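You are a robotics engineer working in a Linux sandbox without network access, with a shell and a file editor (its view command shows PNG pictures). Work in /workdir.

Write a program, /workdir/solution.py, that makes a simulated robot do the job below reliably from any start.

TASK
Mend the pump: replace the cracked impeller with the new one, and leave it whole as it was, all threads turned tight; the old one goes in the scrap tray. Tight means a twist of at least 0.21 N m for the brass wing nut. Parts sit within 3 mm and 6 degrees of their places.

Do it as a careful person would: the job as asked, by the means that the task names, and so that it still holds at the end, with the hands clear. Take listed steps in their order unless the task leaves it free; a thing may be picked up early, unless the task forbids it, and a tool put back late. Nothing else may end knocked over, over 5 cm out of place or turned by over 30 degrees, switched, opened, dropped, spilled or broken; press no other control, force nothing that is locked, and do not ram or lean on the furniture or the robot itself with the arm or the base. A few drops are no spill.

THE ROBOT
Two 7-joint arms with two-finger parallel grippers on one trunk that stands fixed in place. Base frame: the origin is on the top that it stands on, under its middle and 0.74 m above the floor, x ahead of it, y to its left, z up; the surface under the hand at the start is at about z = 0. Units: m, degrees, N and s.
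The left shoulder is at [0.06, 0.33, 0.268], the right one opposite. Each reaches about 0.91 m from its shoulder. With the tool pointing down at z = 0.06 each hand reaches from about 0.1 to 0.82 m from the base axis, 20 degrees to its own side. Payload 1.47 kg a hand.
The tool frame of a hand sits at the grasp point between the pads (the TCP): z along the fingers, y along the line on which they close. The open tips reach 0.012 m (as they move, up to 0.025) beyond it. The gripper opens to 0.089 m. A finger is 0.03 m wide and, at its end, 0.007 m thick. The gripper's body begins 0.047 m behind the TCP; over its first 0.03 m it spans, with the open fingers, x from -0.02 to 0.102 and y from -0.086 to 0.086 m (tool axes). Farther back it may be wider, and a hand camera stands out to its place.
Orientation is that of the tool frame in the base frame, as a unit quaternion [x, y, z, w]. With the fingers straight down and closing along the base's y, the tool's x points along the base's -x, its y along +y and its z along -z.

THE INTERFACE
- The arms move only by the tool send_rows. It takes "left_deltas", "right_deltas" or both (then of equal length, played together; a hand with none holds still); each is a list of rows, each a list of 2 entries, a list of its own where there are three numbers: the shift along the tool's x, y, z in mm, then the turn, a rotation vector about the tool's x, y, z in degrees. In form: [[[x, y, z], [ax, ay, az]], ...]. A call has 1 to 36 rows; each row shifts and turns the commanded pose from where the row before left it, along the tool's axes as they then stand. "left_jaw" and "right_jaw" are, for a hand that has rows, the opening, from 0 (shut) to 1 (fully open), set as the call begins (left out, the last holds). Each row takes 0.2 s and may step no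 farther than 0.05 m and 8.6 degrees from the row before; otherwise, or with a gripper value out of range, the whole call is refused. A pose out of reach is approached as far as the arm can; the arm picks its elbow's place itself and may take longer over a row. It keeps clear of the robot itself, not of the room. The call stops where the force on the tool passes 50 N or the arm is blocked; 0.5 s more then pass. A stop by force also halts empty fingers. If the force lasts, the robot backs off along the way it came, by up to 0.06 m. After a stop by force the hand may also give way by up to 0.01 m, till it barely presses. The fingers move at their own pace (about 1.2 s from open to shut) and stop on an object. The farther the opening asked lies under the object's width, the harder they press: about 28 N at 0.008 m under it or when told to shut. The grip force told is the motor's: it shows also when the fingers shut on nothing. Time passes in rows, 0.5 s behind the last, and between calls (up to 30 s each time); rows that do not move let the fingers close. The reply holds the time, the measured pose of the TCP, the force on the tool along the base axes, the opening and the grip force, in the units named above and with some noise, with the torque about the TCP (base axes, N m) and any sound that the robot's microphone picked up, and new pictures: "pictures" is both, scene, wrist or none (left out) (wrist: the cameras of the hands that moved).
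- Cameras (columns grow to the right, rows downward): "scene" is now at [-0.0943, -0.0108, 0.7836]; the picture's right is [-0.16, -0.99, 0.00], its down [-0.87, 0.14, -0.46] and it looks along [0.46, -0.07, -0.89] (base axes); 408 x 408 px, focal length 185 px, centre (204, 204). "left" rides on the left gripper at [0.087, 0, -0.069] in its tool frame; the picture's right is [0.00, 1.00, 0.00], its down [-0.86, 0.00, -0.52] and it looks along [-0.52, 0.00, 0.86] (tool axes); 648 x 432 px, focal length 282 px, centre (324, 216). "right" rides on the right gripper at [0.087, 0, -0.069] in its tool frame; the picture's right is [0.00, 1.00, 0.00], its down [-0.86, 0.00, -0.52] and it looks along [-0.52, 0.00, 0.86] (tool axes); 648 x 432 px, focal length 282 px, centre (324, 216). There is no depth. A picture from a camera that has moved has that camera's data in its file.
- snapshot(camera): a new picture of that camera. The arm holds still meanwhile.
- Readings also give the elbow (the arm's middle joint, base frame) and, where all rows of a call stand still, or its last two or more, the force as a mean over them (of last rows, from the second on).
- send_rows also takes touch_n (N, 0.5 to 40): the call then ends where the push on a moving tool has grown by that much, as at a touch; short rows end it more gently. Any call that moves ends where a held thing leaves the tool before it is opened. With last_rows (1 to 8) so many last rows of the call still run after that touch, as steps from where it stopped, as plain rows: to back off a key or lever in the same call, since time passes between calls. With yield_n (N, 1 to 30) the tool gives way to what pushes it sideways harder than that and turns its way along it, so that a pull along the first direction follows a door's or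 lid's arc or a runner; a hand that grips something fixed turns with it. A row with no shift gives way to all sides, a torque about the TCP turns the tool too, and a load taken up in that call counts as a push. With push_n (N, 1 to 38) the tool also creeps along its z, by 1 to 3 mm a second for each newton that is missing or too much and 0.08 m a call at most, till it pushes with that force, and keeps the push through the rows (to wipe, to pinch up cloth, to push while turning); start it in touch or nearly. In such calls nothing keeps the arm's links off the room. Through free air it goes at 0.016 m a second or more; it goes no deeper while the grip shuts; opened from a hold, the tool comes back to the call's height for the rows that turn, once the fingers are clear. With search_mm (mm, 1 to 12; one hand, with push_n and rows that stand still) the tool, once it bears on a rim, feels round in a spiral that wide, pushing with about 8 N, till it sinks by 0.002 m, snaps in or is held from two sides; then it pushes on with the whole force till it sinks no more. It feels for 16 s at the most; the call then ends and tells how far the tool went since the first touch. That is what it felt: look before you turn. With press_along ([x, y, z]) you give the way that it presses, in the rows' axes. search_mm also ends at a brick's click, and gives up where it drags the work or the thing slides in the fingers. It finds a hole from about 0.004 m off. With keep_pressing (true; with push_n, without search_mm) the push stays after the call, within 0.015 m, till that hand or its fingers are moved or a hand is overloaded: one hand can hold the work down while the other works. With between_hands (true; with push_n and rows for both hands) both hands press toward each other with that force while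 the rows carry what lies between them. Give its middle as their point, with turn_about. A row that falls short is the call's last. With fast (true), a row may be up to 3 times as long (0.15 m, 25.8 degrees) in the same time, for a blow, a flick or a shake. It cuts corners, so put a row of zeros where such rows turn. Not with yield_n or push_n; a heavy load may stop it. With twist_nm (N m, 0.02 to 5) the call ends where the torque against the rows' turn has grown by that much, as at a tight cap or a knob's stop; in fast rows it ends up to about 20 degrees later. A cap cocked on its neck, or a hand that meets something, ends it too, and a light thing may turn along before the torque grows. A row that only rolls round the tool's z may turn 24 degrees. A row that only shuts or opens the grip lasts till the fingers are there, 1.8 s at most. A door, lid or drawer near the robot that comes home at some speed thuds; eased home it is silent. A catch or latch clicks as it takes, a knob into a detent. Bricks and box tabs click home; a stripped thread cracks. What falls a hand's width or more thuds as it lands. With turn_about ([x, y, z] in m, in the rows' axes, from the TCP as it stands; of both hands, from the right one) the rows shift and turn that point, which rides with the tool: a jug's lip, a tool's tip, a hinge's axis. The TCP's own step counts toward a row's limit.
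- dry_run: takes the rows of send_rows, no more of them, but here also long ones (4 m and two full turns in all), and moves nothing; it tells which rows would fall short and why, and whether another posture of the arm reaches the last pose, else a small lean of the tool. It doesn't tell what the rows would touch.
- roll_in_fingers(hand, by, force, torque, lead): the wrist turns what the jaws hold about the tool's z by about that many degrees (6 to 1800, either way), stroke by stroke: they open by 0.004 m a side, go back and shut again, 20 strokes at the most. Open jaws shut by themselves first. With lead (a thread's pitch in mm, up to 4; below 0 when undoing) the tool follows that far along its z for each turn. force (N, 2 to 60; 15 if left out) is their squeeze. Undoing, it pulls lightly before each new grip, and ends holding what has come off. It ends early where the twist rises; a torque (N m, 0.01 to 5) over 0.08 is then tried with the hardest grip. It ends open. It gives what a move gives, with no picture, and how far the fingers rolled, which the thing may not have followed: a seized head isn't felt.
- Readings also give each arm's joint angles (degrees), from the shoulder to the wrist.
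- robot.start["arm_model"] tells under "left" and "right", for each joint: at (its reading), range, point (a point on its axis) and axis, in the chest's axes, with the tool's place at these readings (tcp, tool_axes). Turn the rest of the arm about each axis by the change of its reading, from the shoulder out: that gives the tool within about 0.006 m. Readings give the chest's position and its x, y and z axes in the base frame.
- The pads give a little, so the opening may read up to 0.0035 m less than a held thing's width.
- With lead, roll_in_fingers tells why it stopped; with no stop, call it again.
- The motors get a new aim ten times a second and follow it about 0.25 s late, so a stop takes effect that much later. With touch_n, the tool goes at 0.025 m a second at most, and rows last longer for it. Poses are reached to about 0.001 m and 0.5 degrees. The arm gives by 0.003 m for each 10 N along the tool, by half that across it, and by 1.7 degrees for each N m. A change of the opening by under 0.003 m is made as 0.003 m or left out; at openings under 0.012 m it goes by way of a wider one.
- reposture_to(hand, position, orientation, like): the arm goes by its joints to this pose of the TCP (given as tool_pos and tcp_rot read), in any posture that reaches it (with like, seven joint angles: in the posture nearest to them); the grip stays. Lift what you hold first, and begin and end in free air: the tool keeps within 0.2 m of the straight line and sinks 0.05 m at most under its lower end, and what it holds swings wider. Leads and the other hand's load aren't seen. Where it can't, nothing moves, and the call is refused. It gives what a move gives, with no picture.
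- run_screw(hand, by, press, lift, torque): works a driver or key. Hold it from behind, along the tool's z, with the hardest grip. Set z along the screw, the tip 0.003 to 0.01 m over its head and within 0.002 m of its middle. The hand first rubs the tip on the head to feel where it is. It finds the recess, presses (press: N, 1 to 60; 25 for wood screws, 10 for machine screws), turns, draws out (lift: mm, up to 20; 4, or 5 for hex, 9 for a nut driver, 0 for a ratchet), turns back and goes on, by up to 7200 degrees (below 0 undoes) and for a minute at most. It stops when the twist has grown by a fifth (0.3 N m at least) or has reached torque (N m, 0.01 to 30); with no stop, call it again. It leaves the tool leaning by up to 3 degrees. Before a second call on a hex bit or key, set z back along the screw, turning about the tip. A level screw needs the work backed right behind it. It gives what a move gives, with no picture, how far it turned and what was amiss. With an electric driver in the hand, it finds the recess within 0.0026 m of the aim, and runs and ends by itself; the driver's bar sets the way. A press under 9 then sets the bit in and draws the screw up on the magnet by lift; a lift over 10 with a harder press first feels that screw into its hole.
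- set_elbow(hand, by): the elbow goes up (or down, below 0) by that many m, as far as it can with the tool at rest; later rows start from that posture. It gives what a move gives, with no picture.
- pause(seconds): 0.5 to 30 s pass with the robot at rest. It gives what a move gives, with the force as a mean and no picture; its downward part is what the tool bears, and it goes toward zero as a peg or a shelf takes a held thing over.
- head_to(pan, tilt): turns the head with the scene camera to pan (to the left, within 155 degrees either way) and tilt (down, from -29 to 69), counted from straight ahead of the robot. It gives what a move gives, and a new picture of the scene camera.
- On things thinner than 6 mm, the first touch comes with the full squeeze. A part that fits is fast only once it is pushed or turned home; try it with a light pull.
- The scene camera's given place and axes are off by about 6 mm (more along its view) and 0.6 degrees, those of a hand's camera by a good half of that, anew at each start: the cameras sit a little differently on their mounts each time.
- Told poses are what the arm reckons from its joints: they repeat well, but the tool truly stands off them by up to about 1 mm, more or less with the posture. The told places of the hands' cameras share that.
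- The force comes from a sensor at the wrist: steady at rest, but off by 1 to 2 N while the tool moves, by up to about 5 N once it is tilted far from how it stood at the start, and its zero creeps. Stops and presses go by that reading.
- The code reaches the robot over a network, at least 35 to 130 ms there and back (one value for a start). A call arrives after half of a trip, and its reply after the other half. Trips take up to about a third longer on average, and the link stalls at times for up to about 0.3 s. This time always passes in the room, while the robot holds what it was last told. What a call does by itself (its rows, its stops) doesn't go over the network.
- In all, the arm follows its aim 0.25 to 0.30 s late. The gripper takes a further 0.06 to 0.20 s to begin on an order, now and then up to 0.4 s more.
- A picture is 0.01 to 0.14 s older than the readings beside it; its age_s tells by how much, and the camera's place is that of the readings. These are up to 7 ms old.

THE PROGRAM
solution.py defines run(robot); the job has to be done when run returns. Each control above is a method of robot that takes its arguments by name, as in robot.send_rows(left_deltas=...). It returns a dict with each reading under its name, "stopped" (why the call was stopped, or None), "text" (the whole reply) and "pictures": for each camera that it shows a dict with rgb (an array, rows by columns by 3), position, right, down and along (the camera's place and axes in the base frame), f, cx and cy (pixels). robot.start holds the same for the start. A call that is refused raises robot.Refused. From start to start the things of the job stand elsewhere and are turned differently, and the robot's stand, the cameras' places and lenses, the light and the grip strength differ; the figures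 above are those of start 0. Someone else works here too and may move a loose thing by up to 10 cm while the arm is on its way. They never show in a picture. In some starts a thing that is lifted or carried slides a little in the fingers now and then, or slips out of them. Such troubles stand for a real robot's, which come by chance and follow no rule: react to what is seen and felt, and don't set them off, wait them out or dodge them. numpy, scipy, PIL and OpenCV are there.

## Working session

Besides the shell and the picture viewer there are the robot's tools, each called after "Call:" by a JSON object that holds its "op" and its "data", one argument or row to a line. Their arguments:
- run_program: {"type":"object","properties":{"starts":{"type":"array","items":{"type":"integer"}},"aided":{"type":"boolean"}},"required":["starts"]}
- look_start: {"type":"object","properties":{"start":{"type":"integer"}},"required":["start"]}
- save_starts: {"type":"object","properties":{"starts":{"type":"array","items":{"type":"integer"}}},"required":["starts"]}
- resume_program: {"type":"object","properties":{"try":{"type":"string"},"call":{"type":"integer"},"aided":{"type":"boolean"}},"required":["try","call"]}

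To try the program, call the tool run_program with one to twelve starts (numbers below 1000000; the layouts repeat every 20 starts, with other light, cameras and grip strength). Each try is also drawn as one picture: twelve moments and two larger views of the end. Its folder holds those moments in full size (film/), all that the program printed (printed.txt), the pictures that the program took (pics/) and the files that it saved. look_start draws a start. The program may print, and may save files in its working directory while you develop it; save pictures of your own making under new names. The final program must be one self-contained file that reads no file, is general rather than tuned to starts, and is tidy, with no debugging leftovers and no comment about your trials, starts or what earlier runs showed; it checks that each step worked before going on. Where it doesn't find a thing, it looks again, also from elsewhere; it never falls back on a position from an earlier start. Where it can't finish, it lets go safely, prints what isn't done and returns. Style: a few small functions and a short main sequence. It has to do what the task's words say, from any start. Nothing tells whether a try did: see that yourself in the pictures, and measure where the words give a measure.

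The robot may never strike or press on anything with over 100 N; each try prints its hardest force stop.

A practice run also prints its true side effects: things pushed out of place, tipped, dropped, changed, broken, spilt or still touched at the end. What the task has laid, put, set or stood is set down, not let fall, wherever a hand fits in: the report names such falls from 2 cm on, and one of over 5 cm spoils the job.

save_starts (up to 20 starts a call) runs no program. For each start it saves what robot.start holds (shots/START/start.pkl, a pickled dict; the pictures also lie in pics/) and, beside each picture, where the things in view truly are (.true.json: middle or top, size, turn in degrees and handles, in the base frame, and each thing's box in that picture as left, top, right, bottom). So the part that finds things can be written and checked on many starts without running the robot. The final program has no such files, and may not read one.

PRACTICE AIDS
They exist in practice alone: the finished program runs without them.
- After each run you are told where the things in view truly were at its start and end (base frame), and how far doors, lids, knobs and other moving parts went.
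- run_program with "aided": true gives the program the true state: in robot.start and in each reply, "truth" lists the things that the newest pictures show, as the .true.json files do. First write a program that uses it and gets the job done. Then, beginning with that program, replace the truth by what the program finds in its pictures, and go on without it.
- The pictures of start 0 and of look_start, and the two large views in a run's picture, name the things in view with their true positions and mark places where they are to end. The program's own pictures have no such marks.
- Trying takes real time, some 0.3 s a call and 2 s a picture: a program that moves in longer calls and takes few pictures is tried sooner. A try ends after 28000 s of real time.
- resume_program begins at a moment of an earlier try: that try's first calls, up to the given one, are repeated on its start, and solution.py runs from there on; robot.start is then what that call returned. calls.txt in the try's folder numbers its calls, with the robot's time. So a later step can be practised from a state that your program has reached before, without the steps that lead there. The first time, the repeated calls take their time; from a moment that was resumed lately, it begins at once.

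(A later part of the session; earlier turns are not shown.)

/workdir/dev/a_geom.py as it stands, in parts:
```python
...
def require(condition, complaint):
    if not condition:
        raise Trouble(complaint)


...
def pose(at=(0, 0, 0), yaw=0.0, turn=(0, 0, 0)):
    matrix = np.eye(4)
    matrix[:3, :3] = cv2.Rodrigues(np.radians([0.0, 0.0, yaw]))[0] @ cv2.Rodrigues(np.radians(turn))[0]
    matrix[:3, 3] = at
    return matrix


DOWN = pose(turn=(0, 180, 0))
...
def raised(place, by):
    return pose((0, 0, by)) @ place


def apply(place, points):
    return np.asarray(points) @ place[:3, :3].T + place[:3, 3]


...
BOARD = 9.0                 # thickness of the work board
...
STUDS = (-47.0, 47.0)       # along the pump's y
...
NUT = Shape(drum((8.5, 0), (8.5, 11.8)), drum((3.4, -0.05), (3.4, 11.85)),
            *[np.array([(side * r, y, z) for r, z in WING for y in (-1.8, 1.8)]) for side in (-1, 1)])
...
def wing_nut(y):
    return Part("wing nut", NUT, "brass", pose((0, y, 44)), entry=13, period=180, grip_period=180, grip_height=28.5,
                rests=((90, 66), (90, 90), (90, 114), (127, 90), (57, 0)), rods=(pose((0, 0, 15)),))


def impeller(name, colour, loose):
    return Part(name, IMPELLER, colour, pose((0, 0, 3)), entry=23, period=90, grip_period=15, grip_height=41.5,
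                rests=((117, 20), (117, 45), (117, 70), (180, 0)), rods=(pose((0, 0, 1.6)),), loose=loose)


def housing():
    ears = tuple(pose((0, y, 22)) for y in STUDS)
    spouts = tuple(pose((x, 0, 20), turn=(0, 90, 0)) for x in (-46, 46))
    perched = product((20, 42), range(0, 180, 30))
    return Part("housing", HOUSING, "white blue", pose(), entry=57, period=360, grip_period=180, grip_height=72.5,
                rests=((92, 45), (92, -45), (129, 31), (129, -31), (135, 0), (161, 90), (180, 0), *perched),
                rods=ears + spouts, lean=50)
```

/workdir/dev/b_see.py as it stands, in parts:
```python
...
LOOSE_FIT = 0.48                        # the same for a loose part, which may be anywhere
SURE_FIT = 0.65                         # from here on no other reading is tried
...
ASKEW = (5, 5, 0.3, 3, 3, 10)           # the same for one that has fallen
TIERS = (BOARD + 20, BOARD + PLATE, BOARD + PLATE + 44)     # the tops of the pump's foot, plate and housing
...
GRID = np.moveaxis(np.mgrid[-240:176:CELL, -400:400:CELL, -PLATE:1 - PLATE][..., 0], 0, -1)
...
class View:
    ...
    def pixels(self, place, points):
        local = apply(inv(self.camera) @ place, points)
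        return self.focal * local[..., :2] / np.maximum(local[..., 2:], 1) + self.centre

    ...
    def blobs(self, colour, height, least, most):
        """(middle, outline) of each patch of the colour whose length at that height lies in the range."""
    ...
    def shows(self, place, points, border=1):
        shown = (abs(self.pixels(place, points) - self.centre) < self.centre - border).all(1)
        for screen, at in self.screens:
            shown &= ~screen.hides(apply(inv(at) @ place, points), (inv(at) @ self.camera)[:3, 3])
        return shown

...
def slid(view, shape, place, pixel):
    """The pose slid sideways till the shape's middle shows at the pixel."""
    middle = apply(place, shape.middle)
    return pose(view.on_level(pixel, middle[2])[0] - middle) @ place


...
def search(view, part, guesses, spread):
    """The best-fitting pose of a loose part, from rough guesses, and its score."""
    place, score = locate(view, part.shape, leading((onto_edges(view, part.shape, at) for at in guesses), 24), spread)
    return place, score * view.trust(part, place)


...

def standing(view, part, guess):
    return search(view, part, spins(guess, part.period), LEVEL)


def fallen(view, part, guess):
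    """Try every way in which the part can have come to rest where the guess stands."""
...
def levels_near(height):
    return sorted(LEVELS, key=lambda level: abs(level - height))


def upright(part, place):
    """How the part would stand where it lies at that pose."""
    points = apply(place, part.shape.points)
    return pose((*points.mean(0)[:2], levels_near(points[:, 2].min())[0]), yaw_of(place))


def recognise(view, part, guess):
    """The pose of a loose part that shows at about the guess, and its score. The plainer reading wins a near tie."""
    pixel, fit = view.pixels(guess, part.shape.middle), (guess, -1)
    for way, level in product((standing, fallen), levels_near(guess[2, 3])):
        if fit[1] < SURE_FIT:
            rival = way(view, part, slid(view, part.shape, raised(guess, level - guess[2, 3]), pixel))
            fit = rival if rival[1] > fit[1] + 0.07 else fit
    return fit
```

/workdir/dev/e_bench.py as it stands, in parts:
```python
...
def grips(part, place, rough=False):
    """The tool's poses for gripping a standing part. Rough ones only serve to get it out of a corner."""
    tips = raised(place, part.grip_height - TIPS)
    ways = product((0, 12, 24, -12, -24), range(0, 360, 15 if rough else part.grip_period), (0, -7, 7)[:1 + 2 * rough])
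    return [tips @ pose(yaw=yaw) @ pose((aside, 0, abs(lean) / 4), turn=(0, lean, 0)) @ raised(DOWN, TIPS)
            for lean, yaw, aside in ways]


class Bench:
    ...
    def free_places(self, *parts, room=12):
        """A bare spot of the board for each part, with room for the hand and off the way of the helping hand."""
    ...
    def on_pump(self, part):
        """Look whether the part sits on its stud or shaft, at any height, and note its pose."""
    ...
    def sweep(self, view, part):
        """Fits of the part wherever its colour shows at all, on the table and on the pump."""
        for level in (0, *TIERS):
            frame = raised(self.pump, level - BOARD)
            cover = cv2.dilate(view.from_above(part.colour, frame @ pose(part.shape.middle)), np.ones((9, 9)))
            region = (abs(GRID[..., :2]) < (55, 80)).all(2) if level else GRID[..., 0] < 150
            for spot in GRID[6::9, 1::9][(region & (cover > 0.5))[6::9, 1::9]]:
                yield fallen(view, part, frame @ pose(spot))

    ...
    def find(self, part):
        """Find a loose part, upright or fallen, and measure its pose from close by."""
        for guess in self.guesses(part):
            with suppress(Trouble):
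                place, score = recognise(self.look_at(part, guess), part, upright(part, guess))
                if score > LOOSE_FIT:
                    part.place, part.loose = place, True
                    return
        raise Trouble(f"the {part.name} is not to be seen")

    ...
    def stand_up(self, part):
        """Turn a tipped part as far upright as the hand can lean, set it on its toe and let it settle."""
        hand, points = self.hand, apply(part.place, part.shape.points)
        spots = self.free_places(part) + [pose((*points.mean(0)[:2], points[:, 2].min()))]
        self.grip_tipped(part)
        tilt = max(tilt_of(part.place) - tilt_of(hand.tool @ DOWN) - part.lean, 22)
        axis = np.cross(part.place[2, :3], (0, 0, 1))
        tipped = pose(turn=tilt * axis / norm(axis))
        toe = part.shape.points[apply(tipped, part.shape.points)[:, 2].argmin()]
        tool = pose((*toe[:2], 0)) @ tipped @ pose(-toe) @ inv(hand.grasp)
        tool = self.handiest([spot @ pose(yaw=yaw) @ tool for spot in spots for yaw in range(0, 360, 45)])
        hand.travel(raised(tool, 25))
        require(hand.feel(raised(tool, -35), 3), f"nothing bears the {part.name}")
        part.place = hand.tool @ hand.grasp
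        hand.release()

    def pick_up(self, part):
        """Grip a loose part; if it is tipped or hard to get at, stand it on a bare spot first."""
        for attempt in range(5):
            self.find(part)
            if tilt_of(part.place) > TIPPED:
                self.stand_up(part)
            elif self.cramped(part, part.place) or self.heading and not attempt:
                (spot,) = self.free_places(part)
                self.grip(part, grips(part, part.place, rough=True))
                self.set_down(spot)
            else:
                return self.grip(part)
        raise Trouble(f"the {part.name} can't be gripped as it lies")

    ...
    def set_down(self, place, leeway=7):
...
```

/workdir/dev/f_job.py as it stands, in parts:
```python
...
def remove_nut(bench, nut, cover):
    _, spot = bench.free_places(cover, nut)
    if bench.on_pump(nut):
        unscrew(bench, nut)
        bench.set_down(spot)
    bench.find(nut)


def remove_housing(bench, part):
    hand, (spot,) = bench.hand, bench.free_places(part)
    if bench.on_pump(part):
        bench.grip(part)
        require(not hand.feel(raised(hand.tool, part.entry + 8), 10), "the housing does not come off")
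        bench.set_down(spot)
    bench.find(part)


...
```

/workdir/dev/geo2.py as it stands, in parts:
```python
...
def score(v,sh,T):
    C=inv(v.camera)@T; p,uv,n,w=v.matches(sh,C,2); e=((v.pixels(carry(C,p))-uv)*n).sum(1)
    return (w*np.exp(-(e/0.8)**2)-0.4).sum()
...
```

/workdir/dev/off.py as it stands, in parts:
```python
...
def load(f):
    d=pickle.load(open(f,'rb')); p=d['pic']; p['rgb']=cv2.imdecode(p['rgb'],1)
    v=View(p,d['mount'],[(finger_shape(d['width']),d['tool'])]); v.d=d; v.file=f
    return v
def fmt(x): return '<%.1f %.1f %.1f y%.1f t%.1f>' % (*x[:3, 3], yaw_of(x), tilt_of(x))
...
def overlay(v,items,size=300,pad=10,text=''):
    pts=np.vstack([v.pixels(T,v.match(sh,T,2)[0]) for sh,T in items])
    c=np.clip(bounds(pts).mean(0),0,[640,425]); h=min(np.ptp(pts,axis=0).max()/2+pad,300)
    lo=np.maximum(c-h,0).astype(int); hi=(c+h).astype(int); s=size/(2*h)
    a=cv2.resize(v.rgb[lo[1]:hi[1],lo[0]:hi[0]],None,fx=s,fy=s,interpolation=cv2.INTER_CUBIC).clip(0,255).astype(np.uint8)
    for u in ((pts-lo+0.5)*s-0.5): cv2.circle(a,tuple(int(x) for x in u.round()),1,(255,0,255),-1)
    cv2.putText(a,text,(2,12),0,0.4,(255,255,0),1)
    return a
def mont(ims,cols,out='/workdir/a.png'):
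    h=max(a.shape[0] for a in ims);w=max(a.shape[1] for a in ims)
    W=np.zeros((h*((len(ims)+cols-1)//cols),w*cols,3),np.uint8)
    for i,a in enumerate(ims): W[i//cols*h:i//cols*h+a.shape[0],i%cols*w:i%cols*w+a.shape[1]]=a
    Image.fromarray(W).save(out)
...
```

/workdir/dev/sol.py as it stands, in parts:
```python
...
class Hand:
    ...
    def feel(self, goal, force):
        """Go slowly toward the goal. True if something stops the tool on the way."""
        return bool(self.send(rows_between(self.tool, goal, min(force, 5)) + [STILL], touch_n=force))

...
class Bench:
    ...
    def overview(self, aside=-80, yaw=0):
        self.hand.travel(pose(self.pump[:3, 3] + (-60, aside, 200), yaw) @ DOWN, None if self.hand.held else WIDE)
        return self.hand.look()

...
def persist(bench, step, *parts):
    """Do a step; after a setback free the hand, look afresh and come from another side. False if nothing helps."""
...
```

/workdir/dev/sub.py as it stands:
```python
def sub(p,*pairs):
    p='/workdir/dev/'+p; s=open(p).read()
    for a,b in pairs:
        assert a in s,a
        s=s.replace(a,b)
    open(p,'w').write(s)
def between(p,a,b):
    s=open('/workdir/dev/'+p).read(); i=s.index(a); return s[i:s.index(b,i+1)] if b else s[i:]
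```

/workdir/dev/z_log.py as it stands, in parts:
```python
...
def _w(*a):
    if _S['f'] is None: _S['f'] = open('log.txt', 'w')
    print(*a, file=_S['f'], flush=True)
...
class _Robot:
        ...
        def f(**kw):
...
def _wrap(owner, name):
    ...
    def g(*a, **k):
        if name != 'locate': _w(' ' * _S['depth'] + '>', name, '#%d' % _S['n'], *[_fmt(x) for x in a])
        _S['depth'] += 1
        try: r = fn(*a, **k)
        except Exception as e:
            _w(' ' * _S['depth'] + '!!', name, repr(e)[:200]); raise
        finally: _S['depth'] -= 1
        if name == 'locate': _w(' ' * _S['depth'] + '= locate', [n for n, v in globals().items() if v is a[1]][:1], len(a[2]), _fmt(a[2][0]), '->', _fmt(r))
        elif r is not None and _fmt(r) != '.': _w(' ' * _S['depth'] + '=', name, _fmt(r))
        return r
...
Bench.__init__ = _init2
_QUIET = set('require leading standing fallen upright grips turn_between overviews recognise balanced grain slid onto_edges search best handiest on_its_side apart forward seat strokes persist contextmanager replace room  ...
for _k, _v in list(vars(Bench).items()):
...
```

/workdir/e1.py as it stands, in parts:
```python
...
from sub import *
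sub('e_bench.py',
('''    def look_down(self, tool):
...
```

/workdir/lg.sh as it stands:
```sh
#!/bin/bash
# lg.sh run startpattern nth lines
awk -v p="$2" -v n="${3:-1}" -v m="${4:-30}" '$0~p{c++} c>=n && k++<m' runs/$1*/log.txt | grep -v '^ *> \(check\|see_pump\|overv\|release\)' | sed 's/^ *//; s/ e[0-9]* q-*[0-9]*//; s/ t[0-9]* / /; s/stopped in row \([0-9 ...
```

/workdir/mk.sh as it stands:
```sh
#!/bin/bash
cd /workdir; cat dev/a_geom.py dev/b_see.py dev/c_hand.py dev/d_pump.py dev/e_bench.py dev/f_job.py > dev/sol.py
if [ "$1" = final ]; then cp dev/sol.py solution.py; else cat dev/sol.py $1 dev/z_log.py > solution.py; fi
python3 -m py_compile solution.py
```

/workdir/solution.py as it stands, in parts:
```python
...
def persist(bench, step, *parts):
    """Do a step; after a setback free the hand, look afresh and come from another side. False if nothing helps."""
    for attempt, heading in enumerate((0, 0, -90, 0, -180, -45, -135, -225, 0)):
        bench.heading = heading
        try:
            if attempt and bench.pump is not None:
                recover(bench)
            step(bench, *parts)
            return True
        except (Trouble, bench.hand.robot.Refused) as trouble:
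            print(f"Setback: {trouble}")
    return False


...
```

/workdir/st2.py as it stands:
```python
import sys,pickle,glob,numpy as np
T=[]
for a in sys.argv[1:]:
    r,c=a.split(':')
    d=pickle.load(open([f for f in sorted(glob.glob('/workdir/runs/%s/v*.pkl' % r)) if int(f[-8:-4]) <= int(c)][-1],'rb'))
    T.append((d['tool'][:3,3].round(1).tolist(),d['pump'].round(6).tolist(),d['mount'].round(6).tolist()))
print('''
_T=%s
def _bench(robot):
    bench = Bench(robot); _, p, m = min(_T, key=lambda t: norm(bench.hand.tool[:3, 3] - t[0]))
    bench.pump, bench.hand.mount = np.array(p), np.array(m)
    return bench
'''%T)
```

```bash
cd /workdir && python3 - <<'E'
import sys; sys.path.insert(0,'dev')
from sub import *
sub('e_bench.py',
('''        """Fits of the part wherever its colour shows at all, on the table and on the pump."""
        for level in (0, *TIERS):
''','''        """Fits of the part wherever it makes no patch of its own: on the pump, or brown on the wooden table."""
        for level in TIERS + (0,) * (part.colour == "brown"):
'''),
('''                if score > LOOSE_FIT:
''','''                on_stud = norm(abs(apply(inv(self.pump), place[:3, 3])) - (0, STUDS[1], 44)) < 8
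                if score > LOOSE_FIT and not on_stud:
'''),
('''                self.set_down(spot)
''','''                require(not self.hand.feel(raised(self.hand.tool, 50), 10), f"the {part.name} is caught")
                self.set_down(spot)
'''),
('''    ways = product((0, 12, 24, -12, -24), range(0, 360, 15 if rough else part.grip_period), (0, -7, 7)[:1 + 2 * rough])
''','''    yaws = range(0, 360, 15 if rough and part.shape is NUT else part.grip_period)
'''),
('for lean, yaw, aside in ways]','for lean, yaw, aside in product((0, 12, 24, -12, -24), yaws, (0, -7, 7) if rough else (0,))]'))
sub('f_job.py',
('''    _, spot = bench.free_places(cover, nut)
    if bench.on_pump(nut):
''','''    if bench.on_pump(nut):
        _, spot = bench.free_places(cover, nut)
'''),
('''    hand, (spot,) = bench.hand, bench.free_places(part)
    if bench.on_pump(part):
''','''    if bench.on_pump(part):
        hand, (spot,) = bench.hand, bench.free_places(part)
'''))
sub('z_log.py',('standing fallen upright','standing fallen levels_near sweep upright'),
("if name == 'locate': _w(","if name == 'locate': (r[1] > 0.42 or _sys._getframe(1).f_code.co_name != 'search') and _w("))
E
for s in 5 8 19; do grep -n "!! find" runs/039_start$s/log.txt | head -1; grep "> free_hand" runs/039_start$s/log.txt | tail -9 | head -2; done
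```

```text
725:    !! find Trouble('the housing is not to be seen')
 > free_hand #394 .
 > free_hand #421 .
692:    !! find Trouble('the housing is not to be seen')
 > free_hand #399 .
 > free_hand #423 .
407:  !! find_tray Trouble('the cracked impeller slipped out of the fingers')
 > free_hand #303 .
 > free_hand #332 .
```

```bash
cd /workdir && (python3 st2.py 039_start5:425 039_start8:403 039_start19:307; cat <<'E'
def run(robot):
    bench = _bench(robot)
    if bench.pump[1, 3] < 0:
        print(persist(bench, scrap_impeller, impeller("cracked impeller", "brown", False)))
    else:
        print(persist(bench, fit_housing, housing()))
        if bench.pump[1, 3] > 150:
            for y in STUDS:
                nut = wing_nut(y); nut.loose = True
                print(persist(bench, fit_nut, nut))
    bench.overview()
E
) > dev/x11.py; ./mk.sh dev/x11.py; for a in 5:425 8:403 19:307; do grep -h "#${a#*:} t\|LOOK v0${a#*:}" runs/039_start${a%:*}/log.txt | cut -c1-100;  done; grep -o "^_T=.*" dev/x11.py | grep -o "(\[[-0-9., ]*\]"
```

```text
      #425 t697 move <330.7 -170.5 370.2 y0.0 t0.1> F 0.3 0.0 -0.2 Mz 0.0 w14.1 g0 e541 q-139
      #403 t647 move <330.5 -169.9 369.6 y0.3 t0.1> F 0.2 -0.1 0.6 Mz -0.01 w14.0 g0 e543 q-158
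      #307 t518 move <329.5 -170.5 369.8 y-0.1 t0.1> F -0.1 0.6 -0.2 Mz -0.02 w14.0 g0 e546 q-148
([253.2, -10.7, 110.6]
([234.4, 31.5, 110.7]
([295.8, -19.7, 164.8]
```

```bash
cd /workdir && (python3 st2.py 039_start5:428 039_start8:406 039_start19:310; sed -n '/^def run/,$p' dev/x11.py) > dev/x11b.py; mv dev/x11b.py dev/x11.py; ./mk.sh dev/x11.py; grep -o "^_T=.*" dev/x11.py | grep -o "(\[[-0-9., ]*\]"
```

```text
([236.0, 49.6, 275.9]
([235.4, 101.1, 275.2]
([236.4, -99.9, 274.3]
```

Call:
{"op": "resume_program", "data": {
  "try": "039_start8",
  "call": 406,
  "aided": true
}}

```text
start 8: the program ran to its end; ended at 4816 s after 933 calls; force stops 0; side effects: none; picture: runs/040_start8/film.png
truly, at the start (base frame, m): new impeller middle [0.179, -0.023, 0.023], turned -26.0 degrees; pump housing middle [0.295, 0.18, 0.106], turned -90.0 degrees; scrap tray top [0.34, -0.043, 0.013], turned -106.0 degrees; drain pump leaflet middle [0.571, 0.161, 0.133], turned -91.0 degrees; scrap tray middle [0.34, -0.043, 0.02], turned -106.0 degrees; pump motor middle [0.295, 0.18, 0.071], turned -90.0 degrees; green work board middle [0.315, 0.18, 0.005], turned -90.0 degrees
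truly, at the end (base frame, m): new impeller middle [0.295, 0.18, 0.092], turned -88.0 degrees; pump housing middle [0.287, 0.12, 0.116], turned -62.0 degrees; brass wing nut middle [0.394, 0.267, 0.018], turned -166.0 degrees; brass wing nut middle [0.206, 0.093, 0.02], turned -12.0 degrees; cracked impeller middle [0.338, -0.042, 0.027], turned -90.0 degrees; scrap tray top [0.34, -0.043, 0.013], turned -106.0 degrees; pump motor middle [0.295, 0.18, 0.071], turned -90.0 degrees; green work board middle [0.315, 0.18, 0.005], turned -90.0 degrees; scrap tray middle [0.34, -0.043, 0.02], turned -106.0 degrees; drain pump leaflet middle [0.571, 0.161, 0.133], turned -91.0 degrees; yellow t-shirt middle [0.274, 0.714, 0.032], its own corners (two of the hem, then the upper outer ends) [[0.185, 0.706, 0.002], [0.259, 0.719, 0.001], [0.318, 0.616, 0.001], [0.215, 0.79, 0.001]], the middle of its top edge [0.361, 0.691, 0.002], 22% lying open
Setback: the housing is not to be seen
Setback: the housing is not to be seen
Setback: the housing is not to be seen
Setback: the housing is not to be seen
Setback: the housing is not to be seen
Setback: the housing is not to be seen
Setback: the housing is not to be seen
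Setback: the housing is not to be seen
Setback: the housing is not to be seen
False
Setback: the wing nut does not go on
Setback: the wing nut does not go on
Setback: something lies under the wing nut
Setback: the wing nut does not go on
Setback: something is in the hand's way
Setback: something is in the hand's way
Setback: something is in the hand's way
Setback: something is in the hand's way
Setback: something is in the hand's way
False
Setback: something is in the hand's way
Setback: something is in the hand's way
Setback: something lies under the wing nut
Setback: something is in the hand's way
Setback: something is in the hand's way
Setback: something is in the hand's way
Setback: something is in the hand's way
Setback: something is in the hand's way
Setback: something is in the hand's way
False
```

Call:
{"op": "resume_program", "data": {
  "try": "039_start19",
  "call": 310,
  "aided": true
}}

```text
start 19: the program ran to its end; ended at 764 s after 122 calls; force stops 0; side effects: none; picture: runs/041_start19/film.png
truly, at the start (base frame, m): new impeller middle [0.173, -0.213, 0.023], turned -21.0 degrees; pump housing middle [0.295, -0.02, 0.106], turned -90.0 degrees; brass wing nut middle [0.295, 0.027, 0.129], turned -90.0 degrees; brass wing nut middle [0.295, -0.067, 0.129], turned -90.0 degrees; scrap tray top [0.275, -0.261, 0.013], turned 2.0 degrees; drain pump leaflet middle [0.565, -0.02, 0.133], turned -90.0 degrees; pump motor middle [0.295, -0.02, 0.071], turned -90.0 degrees; green work board middle [0.315, -0.02, 0.005], turned -90.0 degrees; scrap tray middle [0.275, -0.261, 0.02], turned 2.0 degrees
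truly, at the end (base frame, m): new impeller middle [0.174, -0.213, 0.023], turned -21.0 degrees; pump housing middle [0.383, -0.168, 0.04], turned -90.0 degrees; brass wing nut middle [0.207, 0.076, 0.02], turned -15.0 degrees; brass wing nut middle [0.207, -0.108, 0.02], turned -15.0 degrees; cracked impeller middle [0.275, -0.258, 0.027], turned 1.0 degrees; scrap tray top [0.276, -0.261, 0.013], turned 2.0 degrees; pump motor middle [0.296, -0.021, 0.071], turned -90.0 degrees; green work board middle [0.316, -0.02, 0.005], turned -90.0 degrees; scrap tray middle [0.276, -0.261, 0.02], turned 2.0 degrees; yellow t-shirt middle [0.274, 0.514, 0.032], its own corners (two of the hem, then the upper outer ends) [[0.185, 0.506, 0.002], [0.259, 0.519, 0.001], [0.318, 0.416, 0.001], [0.215, 0.59, 0.001]], the middle of its top edge [0.361, 0.491, 0.002], 22% lying open; drain pump leaflet middle [0.565, -0.02, 0.133], turned -90.0 degrees
Setback: the cracked impeller slipped out of the fingers
True
```

```bash
cd /workdir && ./lg.sh 040 '> find ' 1 60 150 | grep -v "^#.*move\|^LOOK v[0-9]* $\|^dry" | head -24; grep -B8 -m1 "slipped" runs/041_start19/log.txt | cut -c1-200; grep -o "cracked impeller \[[^;]*" runs/041_start19/log.txt
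```

```text
> find #4 . housing
LOOK v0010 nut [339, 57, 20] y-14 t0
LOOK v0014 nut [394, 266, 18] y-166 t90
= locate ['HOUSING'] 24 <279.5 147.3 97.2 y51.8 t42.0> -> (<289.8 147.8 98.0 y48.5 t47.5>, 0.66)
= locate ['HOUSING'] 24 <291.4 140.7 100.9 y-135.0 t42.0> -> (<287.8 147.9 101.5 y-130.9 t48.2>, 0.56)
= locate ['HOUSING'] 24 <275.9 147.7 97.2 y51.8 t42.0> -> (<290.0 147.6 98.6 y37.5 t47.7>, 0.42)
> look_at #14 . housing <289.8 147.8 98.0 y48.5 t47.5>
> cramped #14 . housing <280.8 132.8 75.0 y48.5 t0.0>
= cramped True
> look_at #17 . housing <287.8 147.9 101.5 y-130.9 t48.2>
> cramped #17 . housing <279.0 132.6 75.0 y-130.9 t0.0>
= cramped True
= locate ['HOUSING'] 24 <288.8 144.8 97.2 y36.8 t42.0> -> (<291.5 147.7 97.4 y37.3 t47.4>, 0.42)
= locate ['HOUSING'] 24 <282.9 146.5 97.2 y36.8 t42.0> -> (<286.7 149.4 97.8 y43.0 t45.8>, 0.44)
= locate ['HOUSING'] 24 <283.2 146.6 97.2 y36.8 t42.0> -> (<289.0 148.8 97.9 y43.6 t46.4>, 0.49)
= locate ['HOUSING'] 24 <249.2 249.9 118.7 y-88.0 t92.0> -> (<253.3 249.5 119.0 y-87.7 t93.0>, 0.43)
= locate ['HOUSING'] 24 <291.3 144.8 100.9 y-135.0 t42.0> -> (<284.1 150.6 98.2 y46.4 t45.8>, 0.50)
= locate ['HOUSING'] 24 <282.3 149.6 97.2 y51.8 t42.0> -> (<290.3 148.3 101.8 y-132.8 t47.3>, 0.48)
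= locate ['HOUSING'] 24 <278.8 226.8 144.9 y0.0 t42.0> -> (<309.8 200.3 174.9 y-186.4 t133.7>, 0.43)
> look_at #22 . housing <284.1 150.6 98.2 y46.4 t45.8>
> cramped #22 . housing <276.3 135.6 75.0 y46.4 t0.0>
= cramped True
LOOK v0025 nut [339, 57, 20] y-14 t0
= locate ['HOUSING'] 24 <289.7 144.1 97.2 y36.8 t42.0> -> (<291.8 147.7 97.5 y38.9 t47.6>, 0.44)
 > find_tray #41 .
  > overview #41 . -80 0
      #42 t629 move <250.9 -75.7 205.4 y-146.8 t23.8> F -0.1 0.6 -0.2 Mz -0.06 w14.8 g28 e493 q15
      #43 t632 move <236.0 -100.3 275.3 y-0.2 t0.2> F -0.1 0.4 -0.3 Mz -0.02 w14.8 g28 e528 q-118
    LOOK v0044 cracked impeller [240, -100, 245] y70 t24
 = find_tray <274.7 -260.0 13.0 y0.0 t0.0>
 > set_down #44 . <274.7 -260.0 13.0 y0.0 t0.0>
      #45 t634 move <269.7 -232.3 220.0 y-59.9 t19.0> F -0.1 0.5 -0.3 Mz 0.0 w0.0 g23 e475 q-92 heard: thud stopped in row 9 (right hand): the held thing left the tool; the commanded pose is now the m
  !! set_down Trouble('the cracked impeller slipped out of the fingers')
cracked impeller [260, -69, 45] y-87 t0
cracked impeller [240, -100, 245] y70 t24
cracked impeller [256, -178, 22] y90 t119
cracked impeller [275, 120, 23] y43 t0
cracked impeller [235, -101, 248] y45 t0
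cracked impeller [276, -258, 64] y0 t0
cracked impeller [275, -258, 27] y1 t0
```

```bash
cd /workdir && python3 - <<'E'
import sys; sys.path.insert(0,'dev')
from sub import *
sub('b_see.py',
(between('b_see.py','def recognise(',None),
'''def readings(view, part, guess):
    """Fits of a loose part that shows at about the guess, the plainest first."""
    spot = upright(part, guess)
    pixel = view.pixels(guess, part.shape.middle)
    spots = [slid(view, part.shape, raised(spot, level - spot[2, 3]), pixel) for level in levels_near(spot[2, 3])]
    yield from (standing(view, part, spot) for spot in spots)
    yield search(view, part, [guess @ pose(turn=turn) for turn in product((-4, 4), repeat=3)], ASKEW)
    yield from (fallen(view, part, spot) for spot in spots)


def recognise(view, part, guess):
    """The pose of a loose part and its score. The plainer reading wins a near tie."""
    fit = guess, -1
    for rival in readings(view, part, guess):
        fit = rival if rival[1] > fit[1] + 0.07 else fit
        if fit[1] > SURE_FIT:
            break
    return fit
'''))
sub('e_bench.py',
('part, upright(part, guess))','part, guess)'),
('part.place = hand.tool @ hand.grasp','part.place = upright(part, hand.tool @ hand.grasp)'))
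sub('z_log.py',('standing fallen','readings standing fallen'))
E
./mk.sh; cat > t40.py <<'E'
import sys; sys.path.insert(0,'/workdir/dev')
from off import *
h=housing(); v=load('runs/040_start8/v0014.pkl')
g,s=fallen(v,h,pose((280,135,75))); print(fmt(g),s)
v=load('runs/040_start8/v0017.pkl'); print(fmt(v.d['tool']@DOWN))
R=list(readings(v,h,g))
for p,s in R: print(fmt(p),round(s,2))
mont([overlay(v,[(h.shape,p)],450) for p in (g,R[6][0])],2)
E
python3 t40.py
```

```text
<287.6 147.6 101.7 y-131.0 t47.9> 0.5430027995524995
<269.5 120.6 193.9 y-131.6 t24.3>
<291.6 127.7 75.0 y-159.4 t0.0> 0.19
<289.8 144.5 119.0 y-146.8 t0.0> 0.21
<271.5 142.1 29.0 y-207.2 t0.0> 0.23
<272.3 144.0 13.0 y-206.0 t0.0> 0.21
<259.8 93.5 9.0 y-132.5 t0.0> 0.21
<282.1 103.1 -0.0 y-57.8 t0.0> 0.21
<291.8 147.8 97.7 y-131.9 t47.5> 0.63
<291.9 147.7 97.4 y37.3 t47.6> 0.43
<266.1 145.4 163.7 y-11.9 t94.3> 0.26
<283.6 136.1 52.3 y38.8 t46.0> 0.3
<264.5 106.4 68.4 y56.1 t132.4> 0.29
<263.9 105.8 64.9 y55.8 t132.8> 0.32
<263.0 103.3 56.7 y57.7 t135.2> 0.29
```

```bash
cd /workdir && sed -i 's/        print(persist(bench, fit_housing, housing()))/        ok = persist(bench, fit_housing, housing()); print(ok)/; s/if bench.pump\[1, 3\] > 150:/if ok and bench.pump[1, 3] > 150:/' dev/x11.py && ./mk.sh dev/x11.py && sed -i 's/(0, 0, -90, 0, -180, -45, -135, -225, 0)/(0, 0, -90, 0)/' solution.py
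```

```text
(no output)
```

Call:
{"op": "resume_program", "data": {
  "try": "039_start8",
  "call": 406,
  "aided": true
}}

```text
start 8: the program ran to its end; ended at 1246 s after 293 calls; force stops 0; side effects: none; picture: runs/042_start8/film.png
truly, at the start (base frame, m): new impeller middle [0.179, -0.023, 0.023], turned -26.0 degrees; pump housing middle [0.295, 0.18, 0.106], turned -90.0 degrees; scrap tray top [0.34, -0.043, 0.013], turned -106.0 degrees; drain pump leaflet middle [0.571, 0.161, 0.133], turned -91.0 degrees; scrap tray middle [0.34, -0.043, 0.02], turned -106.0 degrees; pump motor middle [0.295, 0.18, 0.071], turned -90.0 degrees; green work board middle [0.315, 0.18, 0.005], turned -90.0 degrees
truly, at the end (base frame, m): pump housing middle [0.295, 0.18, 0.106], turned 90.0 degrees; brass wing nut middle [0.399, 0.249, 0.02], turned 133.0 degrees; brass wing nut middle [0.295, 0.133, 0.129], turned -29.0 degrees; cracked impeller middle [0.338, -0.041, 0.027], turned -90.0 degrees; scrap tray top [0.34, -0.043, 0.013], turned -106.0 degrees; pump motor middle [0.295, 0.18, 0.071], turned -90.0 degrees; green work board middle [0.315, 0.18, 0.005], turned -90.0 degrees; scrap tray middle [0.34, -0.043, 0.02], turned -106.0 degrees; drain pump leaflet middle [0.571, 0.161, 0.133], turned -91.0 degrees; yellow t-shirt middle [0.274, 0.714, 0.032], its own corners (two of the hem, then the upper outer ends) [[0.185, 0.706, 0.002], [0.259, 0.719, 0.001], [0.318, 0.616, 0.001], [0.215, 0.79, 0.001]], the middle of its top edge [0.361, 0.691, 0.002], 22% lying open
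Setback: the fingers missed the housing
True
True
Setback: something is in the hand's way
Setback: a place is out of reach
Setback: something is in the hand's way
Setback: something is in the hand's way
False
```

Call:
{"op": "resume_program", "data": {
  "try": "039_start5",
  "call": 428,
  "aided": true
}}

```text
start 5: the program ran to its end; ended at 1124 s after 150 calls; force stops 0; side effects: none; picture: runs/043_start5/film.png
truly, at the start (base frame, m): new impeller middle [0.197, -0.1, 0.023], turned -144.0 degrees; pump housing middle [0.295, 0.13, 0.106], turned -90.0 degrees; brass wing nut middle [0.295, 0.177, 0.129], turned -90.0 degrees; brass wing nut middle [0.295, 0.083, 0.129], turned -90.0 degrees; scrap tray top [0.327, -0.076, 0.013], turned 14.0 degrees; scrap tray middle [0.327, -0.076, 0.02], turned 14.0 degrees; drain pump leaflet middle [0.565, 0.13, 0.133], turned -90.0 degrees; pump motor middle [0.295, 0.13, 0.071], turned -90.0 degrees; green work board middle [0.315, 0.13, 0.005], turned -90.0 degrees
truly, at the end (base frame, m): pump housing middle [0.296, 0.131, 0.106], turned -90.0 degrees; brass wing nut middle [0.205, 0.04, 0.02], turned -3.0 degrees; brass wing nut middle [0.38, 0.022, 0.02], turned -15.0 degrees; cracked impeller middle [0.327, -0.074, 0.027], turned -89.0 degrees; scrap tray top [0.328, -0.076, 0.013], turned 14.0 degrees; pump motor middle [0.296, 0.13, 0.071], turned -90.0 degrees; green work board middle [0.316, 0.13, 0.005], turned -90.0 degrees; scrap tray middle [0.328, -0.076, 0.02], turned 14.0 degrees; drain pump leaflet middle [0.565, 0.13, 0.133], turned -90.0 degrees; yellow t-shirt middle [0.274, 0.664, 0.032], its own corners (two of the hem, then the upper outer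 ends) [[0.185, 0.656, 0.002], [0.259, 0.669, 0.001], [0.318, 0.566, 0.001], [0.215, 0.74, 0.001]], the middle of its top edge [0.361, 0.641, 0.002], 22% lying open
Setback: something is in the hand's way
Setback: something is in the hand's way
True
```

```bash
cd /workdir && ./lg.sh 042 '> fit_nut' 2 400 140 | grep -v "^#.*\(move\|shift\)\|^LOOK v[0-9]* $\|^dry every\|PUMP\|MOTOR\|see_pump\|> find\|> cramp\|!! [psf]" | awk '/^dry/{d++; if(d>1) next} !/^dry/{d=0} 1' | head -70
```

```text
> fit_nut #201 . wing nut
> on_pump #201 . wing nut
= on_pump False
> slip_on #201 . wing nut 6
> pick_up #201 . wing nut
= locate ['NUT'] 12 <382.5 270.1 0.0 y-75.0 t0.0> -> (<384.4 268.9 0.0 y74.9 t0.0>, 0.57)
> look_at #203 . wing nut <384.4 268.9 0.0 y74.9 t0.0>
= cramped False
#207 feel <384.8 269.9 111.3 y-105.0 t0.0> F 0.3 0.6 1.0 Mz 0.0 w59.9 g0
= locate ['NUT'] 12 <380.7 260.2 0.0 y-210.1 t0.0> -> (<389.0 261.7 -0.0 y-232.6 t0.0>, 0.46)
= locate ['NUT'] 12 <390.1 270.5 9.0 y-240.1 t0.0> -> (<390.3 268.7 9.0 y-239.9 t0.0>, 0.45)
= locate ['NUT'] 8 <396.0 251.3 0.0 y79.1 t5.7> -> (<398.3 258.3 0.0 y73.1 t5.7>, 0.48)
= locate ['NUT'] 24 <396.6 251.7 8.5 y-255.0 t90.0> -> (<394.9 251.6 8.5 y-256.3 t89.8>, 0.74)
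> stand_up #208 . wing nut
> free_places #208 . wing nut
LOOK v0211 nut [295, 133, 129] y-29 t0
= free_places (<206.5 92.3 9.0 y0.0 t0.0>)
> grip_tipped #211 . wing nut
> grip #211 . wing nut . 34
dry (row 5: the arm is stretched; short by 0.036 m and 5.0 degrees; no clear posture reaches the last pose from here; it does with the to
#216 feel <394.8 254.4 53.3 y-76.8 t0.2> F 0.5 0.7 1.0 Mz 0.0 w44.8 g0
#217 feel <395.2 256.1 32.8 y-76.8 t0.3> F 0.2 0.5 1.9 Mz 0.01 w44.8 g1 STOP7 force
!! grip Trouble("something is in the hand's way")
!! grip_tipped Trouble("something is in the hand's way")
> recover #217 .
> free_hand #217 .
#218 jaws <395.2 256.1 32.7 y-76.8 t0.4> F 0.5 1.1 1.1 Mz -0.01 w58.8 g0
#219 feel <395.0 256.1 68.1 y-76.8 t0.3> F 0.5 0.7 0.9 Mz -0.02 w58.8 g0
#223 recover <330.3 -170.0 370.1 y-0.2 t0.2> F 0.5 0.9 0.9 Mz 0.0 w58.8 g0
> follow_pump #223 .
> fit_nut #225 . wing nut
> on_pump #225 . wing nut
= on_pump False
> slip_on #225 . wing nut 6
> pick_up #225 . wing nut
> look_at #225 . wing nut <394.9 251.6 8.5 y-256.3 t89.8>
= cramped False
#229 feel <393.3 257.7 109.7 y-76.2 t0.1> F 0.7 1.0 1.3 Mz 0.0 w59.9 g0
= locate ['NUT'] 8 <396.2 251.9 8.5 y-267.9 t92.1> -> (<397.1 252.1 7.9 y-255.2 t89.9>, 0.77)
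> stand_up #230 . wing nut
> free_places #230 . wing nut
LOOK v0233 nut [295, 133, 129] y-29 t0
= free_places (<206.0 92.3 9.0 y0.0 t0.0>)
> grip_tipped #233 . wing nut
> grip #233 . wing nut . 34
dry (row 5: the arm is stretched; short by 0.037 m and 5.0 degrees; no clear posture reaches the last pose from here; it does with the to
#238 feel <397.1 256.7 51.3 y-75.6 t0.1> F 0.6 1.0 1.0 Mz -0.01 w45.1 g0
#239 feel <397.1 256.9 32.4 y-75.6 t0.0> F -0.8 -0.9 8.1 Mz 0.0 w45.9 g2
#244 jaws <395.3 258.5 34.1 y-75.5 t0.4> F -6.1 -7.6 28.6 Mz -0.06 w16.8 g28
> recover #246 .
> free_hand #246 .
#248 feel <394.3 259.0 34.5 y-75.5 t0.2> F 1.1 0.2 2.7 Mz 0.0 w16.8 g28
#250 jaws <394.4 259.1 34.0 y-75.5 t0.2> F 2.0 1.3 2.8 Mz 0.01 w30.5 g0
#251 feel <394.2 258.8 68.8 y-75.5 t0.2> F 0.9 0.9 0.9 Mz -0.01 w30.5 g0
#255 recover <330.0 -169.9 369.8 y0.1 t0.1> F 0.6 1.1 1.2 Mz 0.0 w30.5 g0
> follow_pump #255 .
LOOK v0257 nut [399, 249, 20] y133 t0; cracked impeller [338, -41, 27] y-90 t0
> fit_nut #257 . wing nut
> on_pump #257 . wing nut
= on_pump False
> slip_on #257 . wing nut 6
> pick_up #257 . wing nut
> look_at #257 . wing nut <397.1 252.1 7.9 y-255.2 t89.9>
= cramped False
#261 feel <394.5 259.3 110.1 y-75.0 t0.0> F 0.7 0.8 1.2 Mz -0.01 w59.9 g0
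= locate ['NUT'] 12 <401.0 244.0 -0.0 y-225.2 t0.0> -> (<400.2 244.1 0.0 y-226.2 t0.0>, 0.79)
= cramped False
> free_places #263 . wing nut
LOOK v0266 nut [295, 133, 129] y-29 t0
= free_places (<205.8 92.4 8.9 y-0.1 t0.0>)
```

```bash
cd /workdir && cat > t41.py <<'E'
import sys; sys.path.insert(0,'/workdir/dev')
from off import *
import multiprocessing as mp
F=[f for r in ('024','027','038','039','042') for f in sorted(glob.glob('runs/%s*/v*.pkl'%r))]
def work(f):
    d=pickle.load(open(f,'rb'))
    if d['by']!='overview' or d['held']: return
    v=load(f); P=d['pump']
    G=GRID[::4,::4].reshape(-1,3); sh=v.shows(P,G,5); G=G[sh]
    on=(abs(G[:,0]-20)<150-10)&(abs(G[:,1])<310-10)&(G[:,0]<150); off=((abs(G[:,0]-20)>150+10)|(abs(G[:,1])>310+10))&(G[:,0]<150)
    B=v.blobs('green',BOARD,150,900)
    ins=np.array([any(cv2.pointPolygonTest(o,p.tolist(),False)>0 for _,o in B) for p in v.pixels(P,G)])
    return f[5:],(~ins[on]).mean(),ins[off].mean()
with mp.Pool(2) as p: R=[r for r in p.map(work,F[::2]) if r]
print(len(R),np.mean([r[1:] for r in R],0)*100)
for k in (1,2): print(['%s %.2f'%(r[0],r[k]) for r in sorted(R,key=lambda r:-r[k])[:8]])
E
OMP_NUM_THREADS=1 python3 t41.py; grep -h -A12 "> seated.*nut" runs/03[89]*/log.txt | grep "locate \['NUT" | sed 's/.*-> (<//' | awk '{printf "%s ", $3}'
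```

```text
222 [0. 0.]
['024_start63/v0298.pkl 0.00', '024_start68/v0301.pkl 0.00', '024_start69/v0294.pkl 0.00', '024_start70/v0304.pkl 0.00', '024_start71/v0310.pkl 0.00', '024_start71/v0389.pkl 0.00', '024_start71/v0499.pkl 0.00', '024_start72/v0301.pkl 0.00']
['024_start63/v0298.pkl 0.00', '024_start68/v0301.pkl 0.00', '024_start69/v0294.pkl 0.00', '024_start70/v0304.pkl 0.00', '024_start71/v0310.pkl 0.00', '024_start71/v0389.pkl 0.00', '024_start71/v0499.pkl 0.00', '024_start72/v0301.pkl 0.00']
118.3 118.8 119.1 119.0 118.4 118.4 118.3 118.6 119.3 119.1 119.0 117.8 118.1 
```

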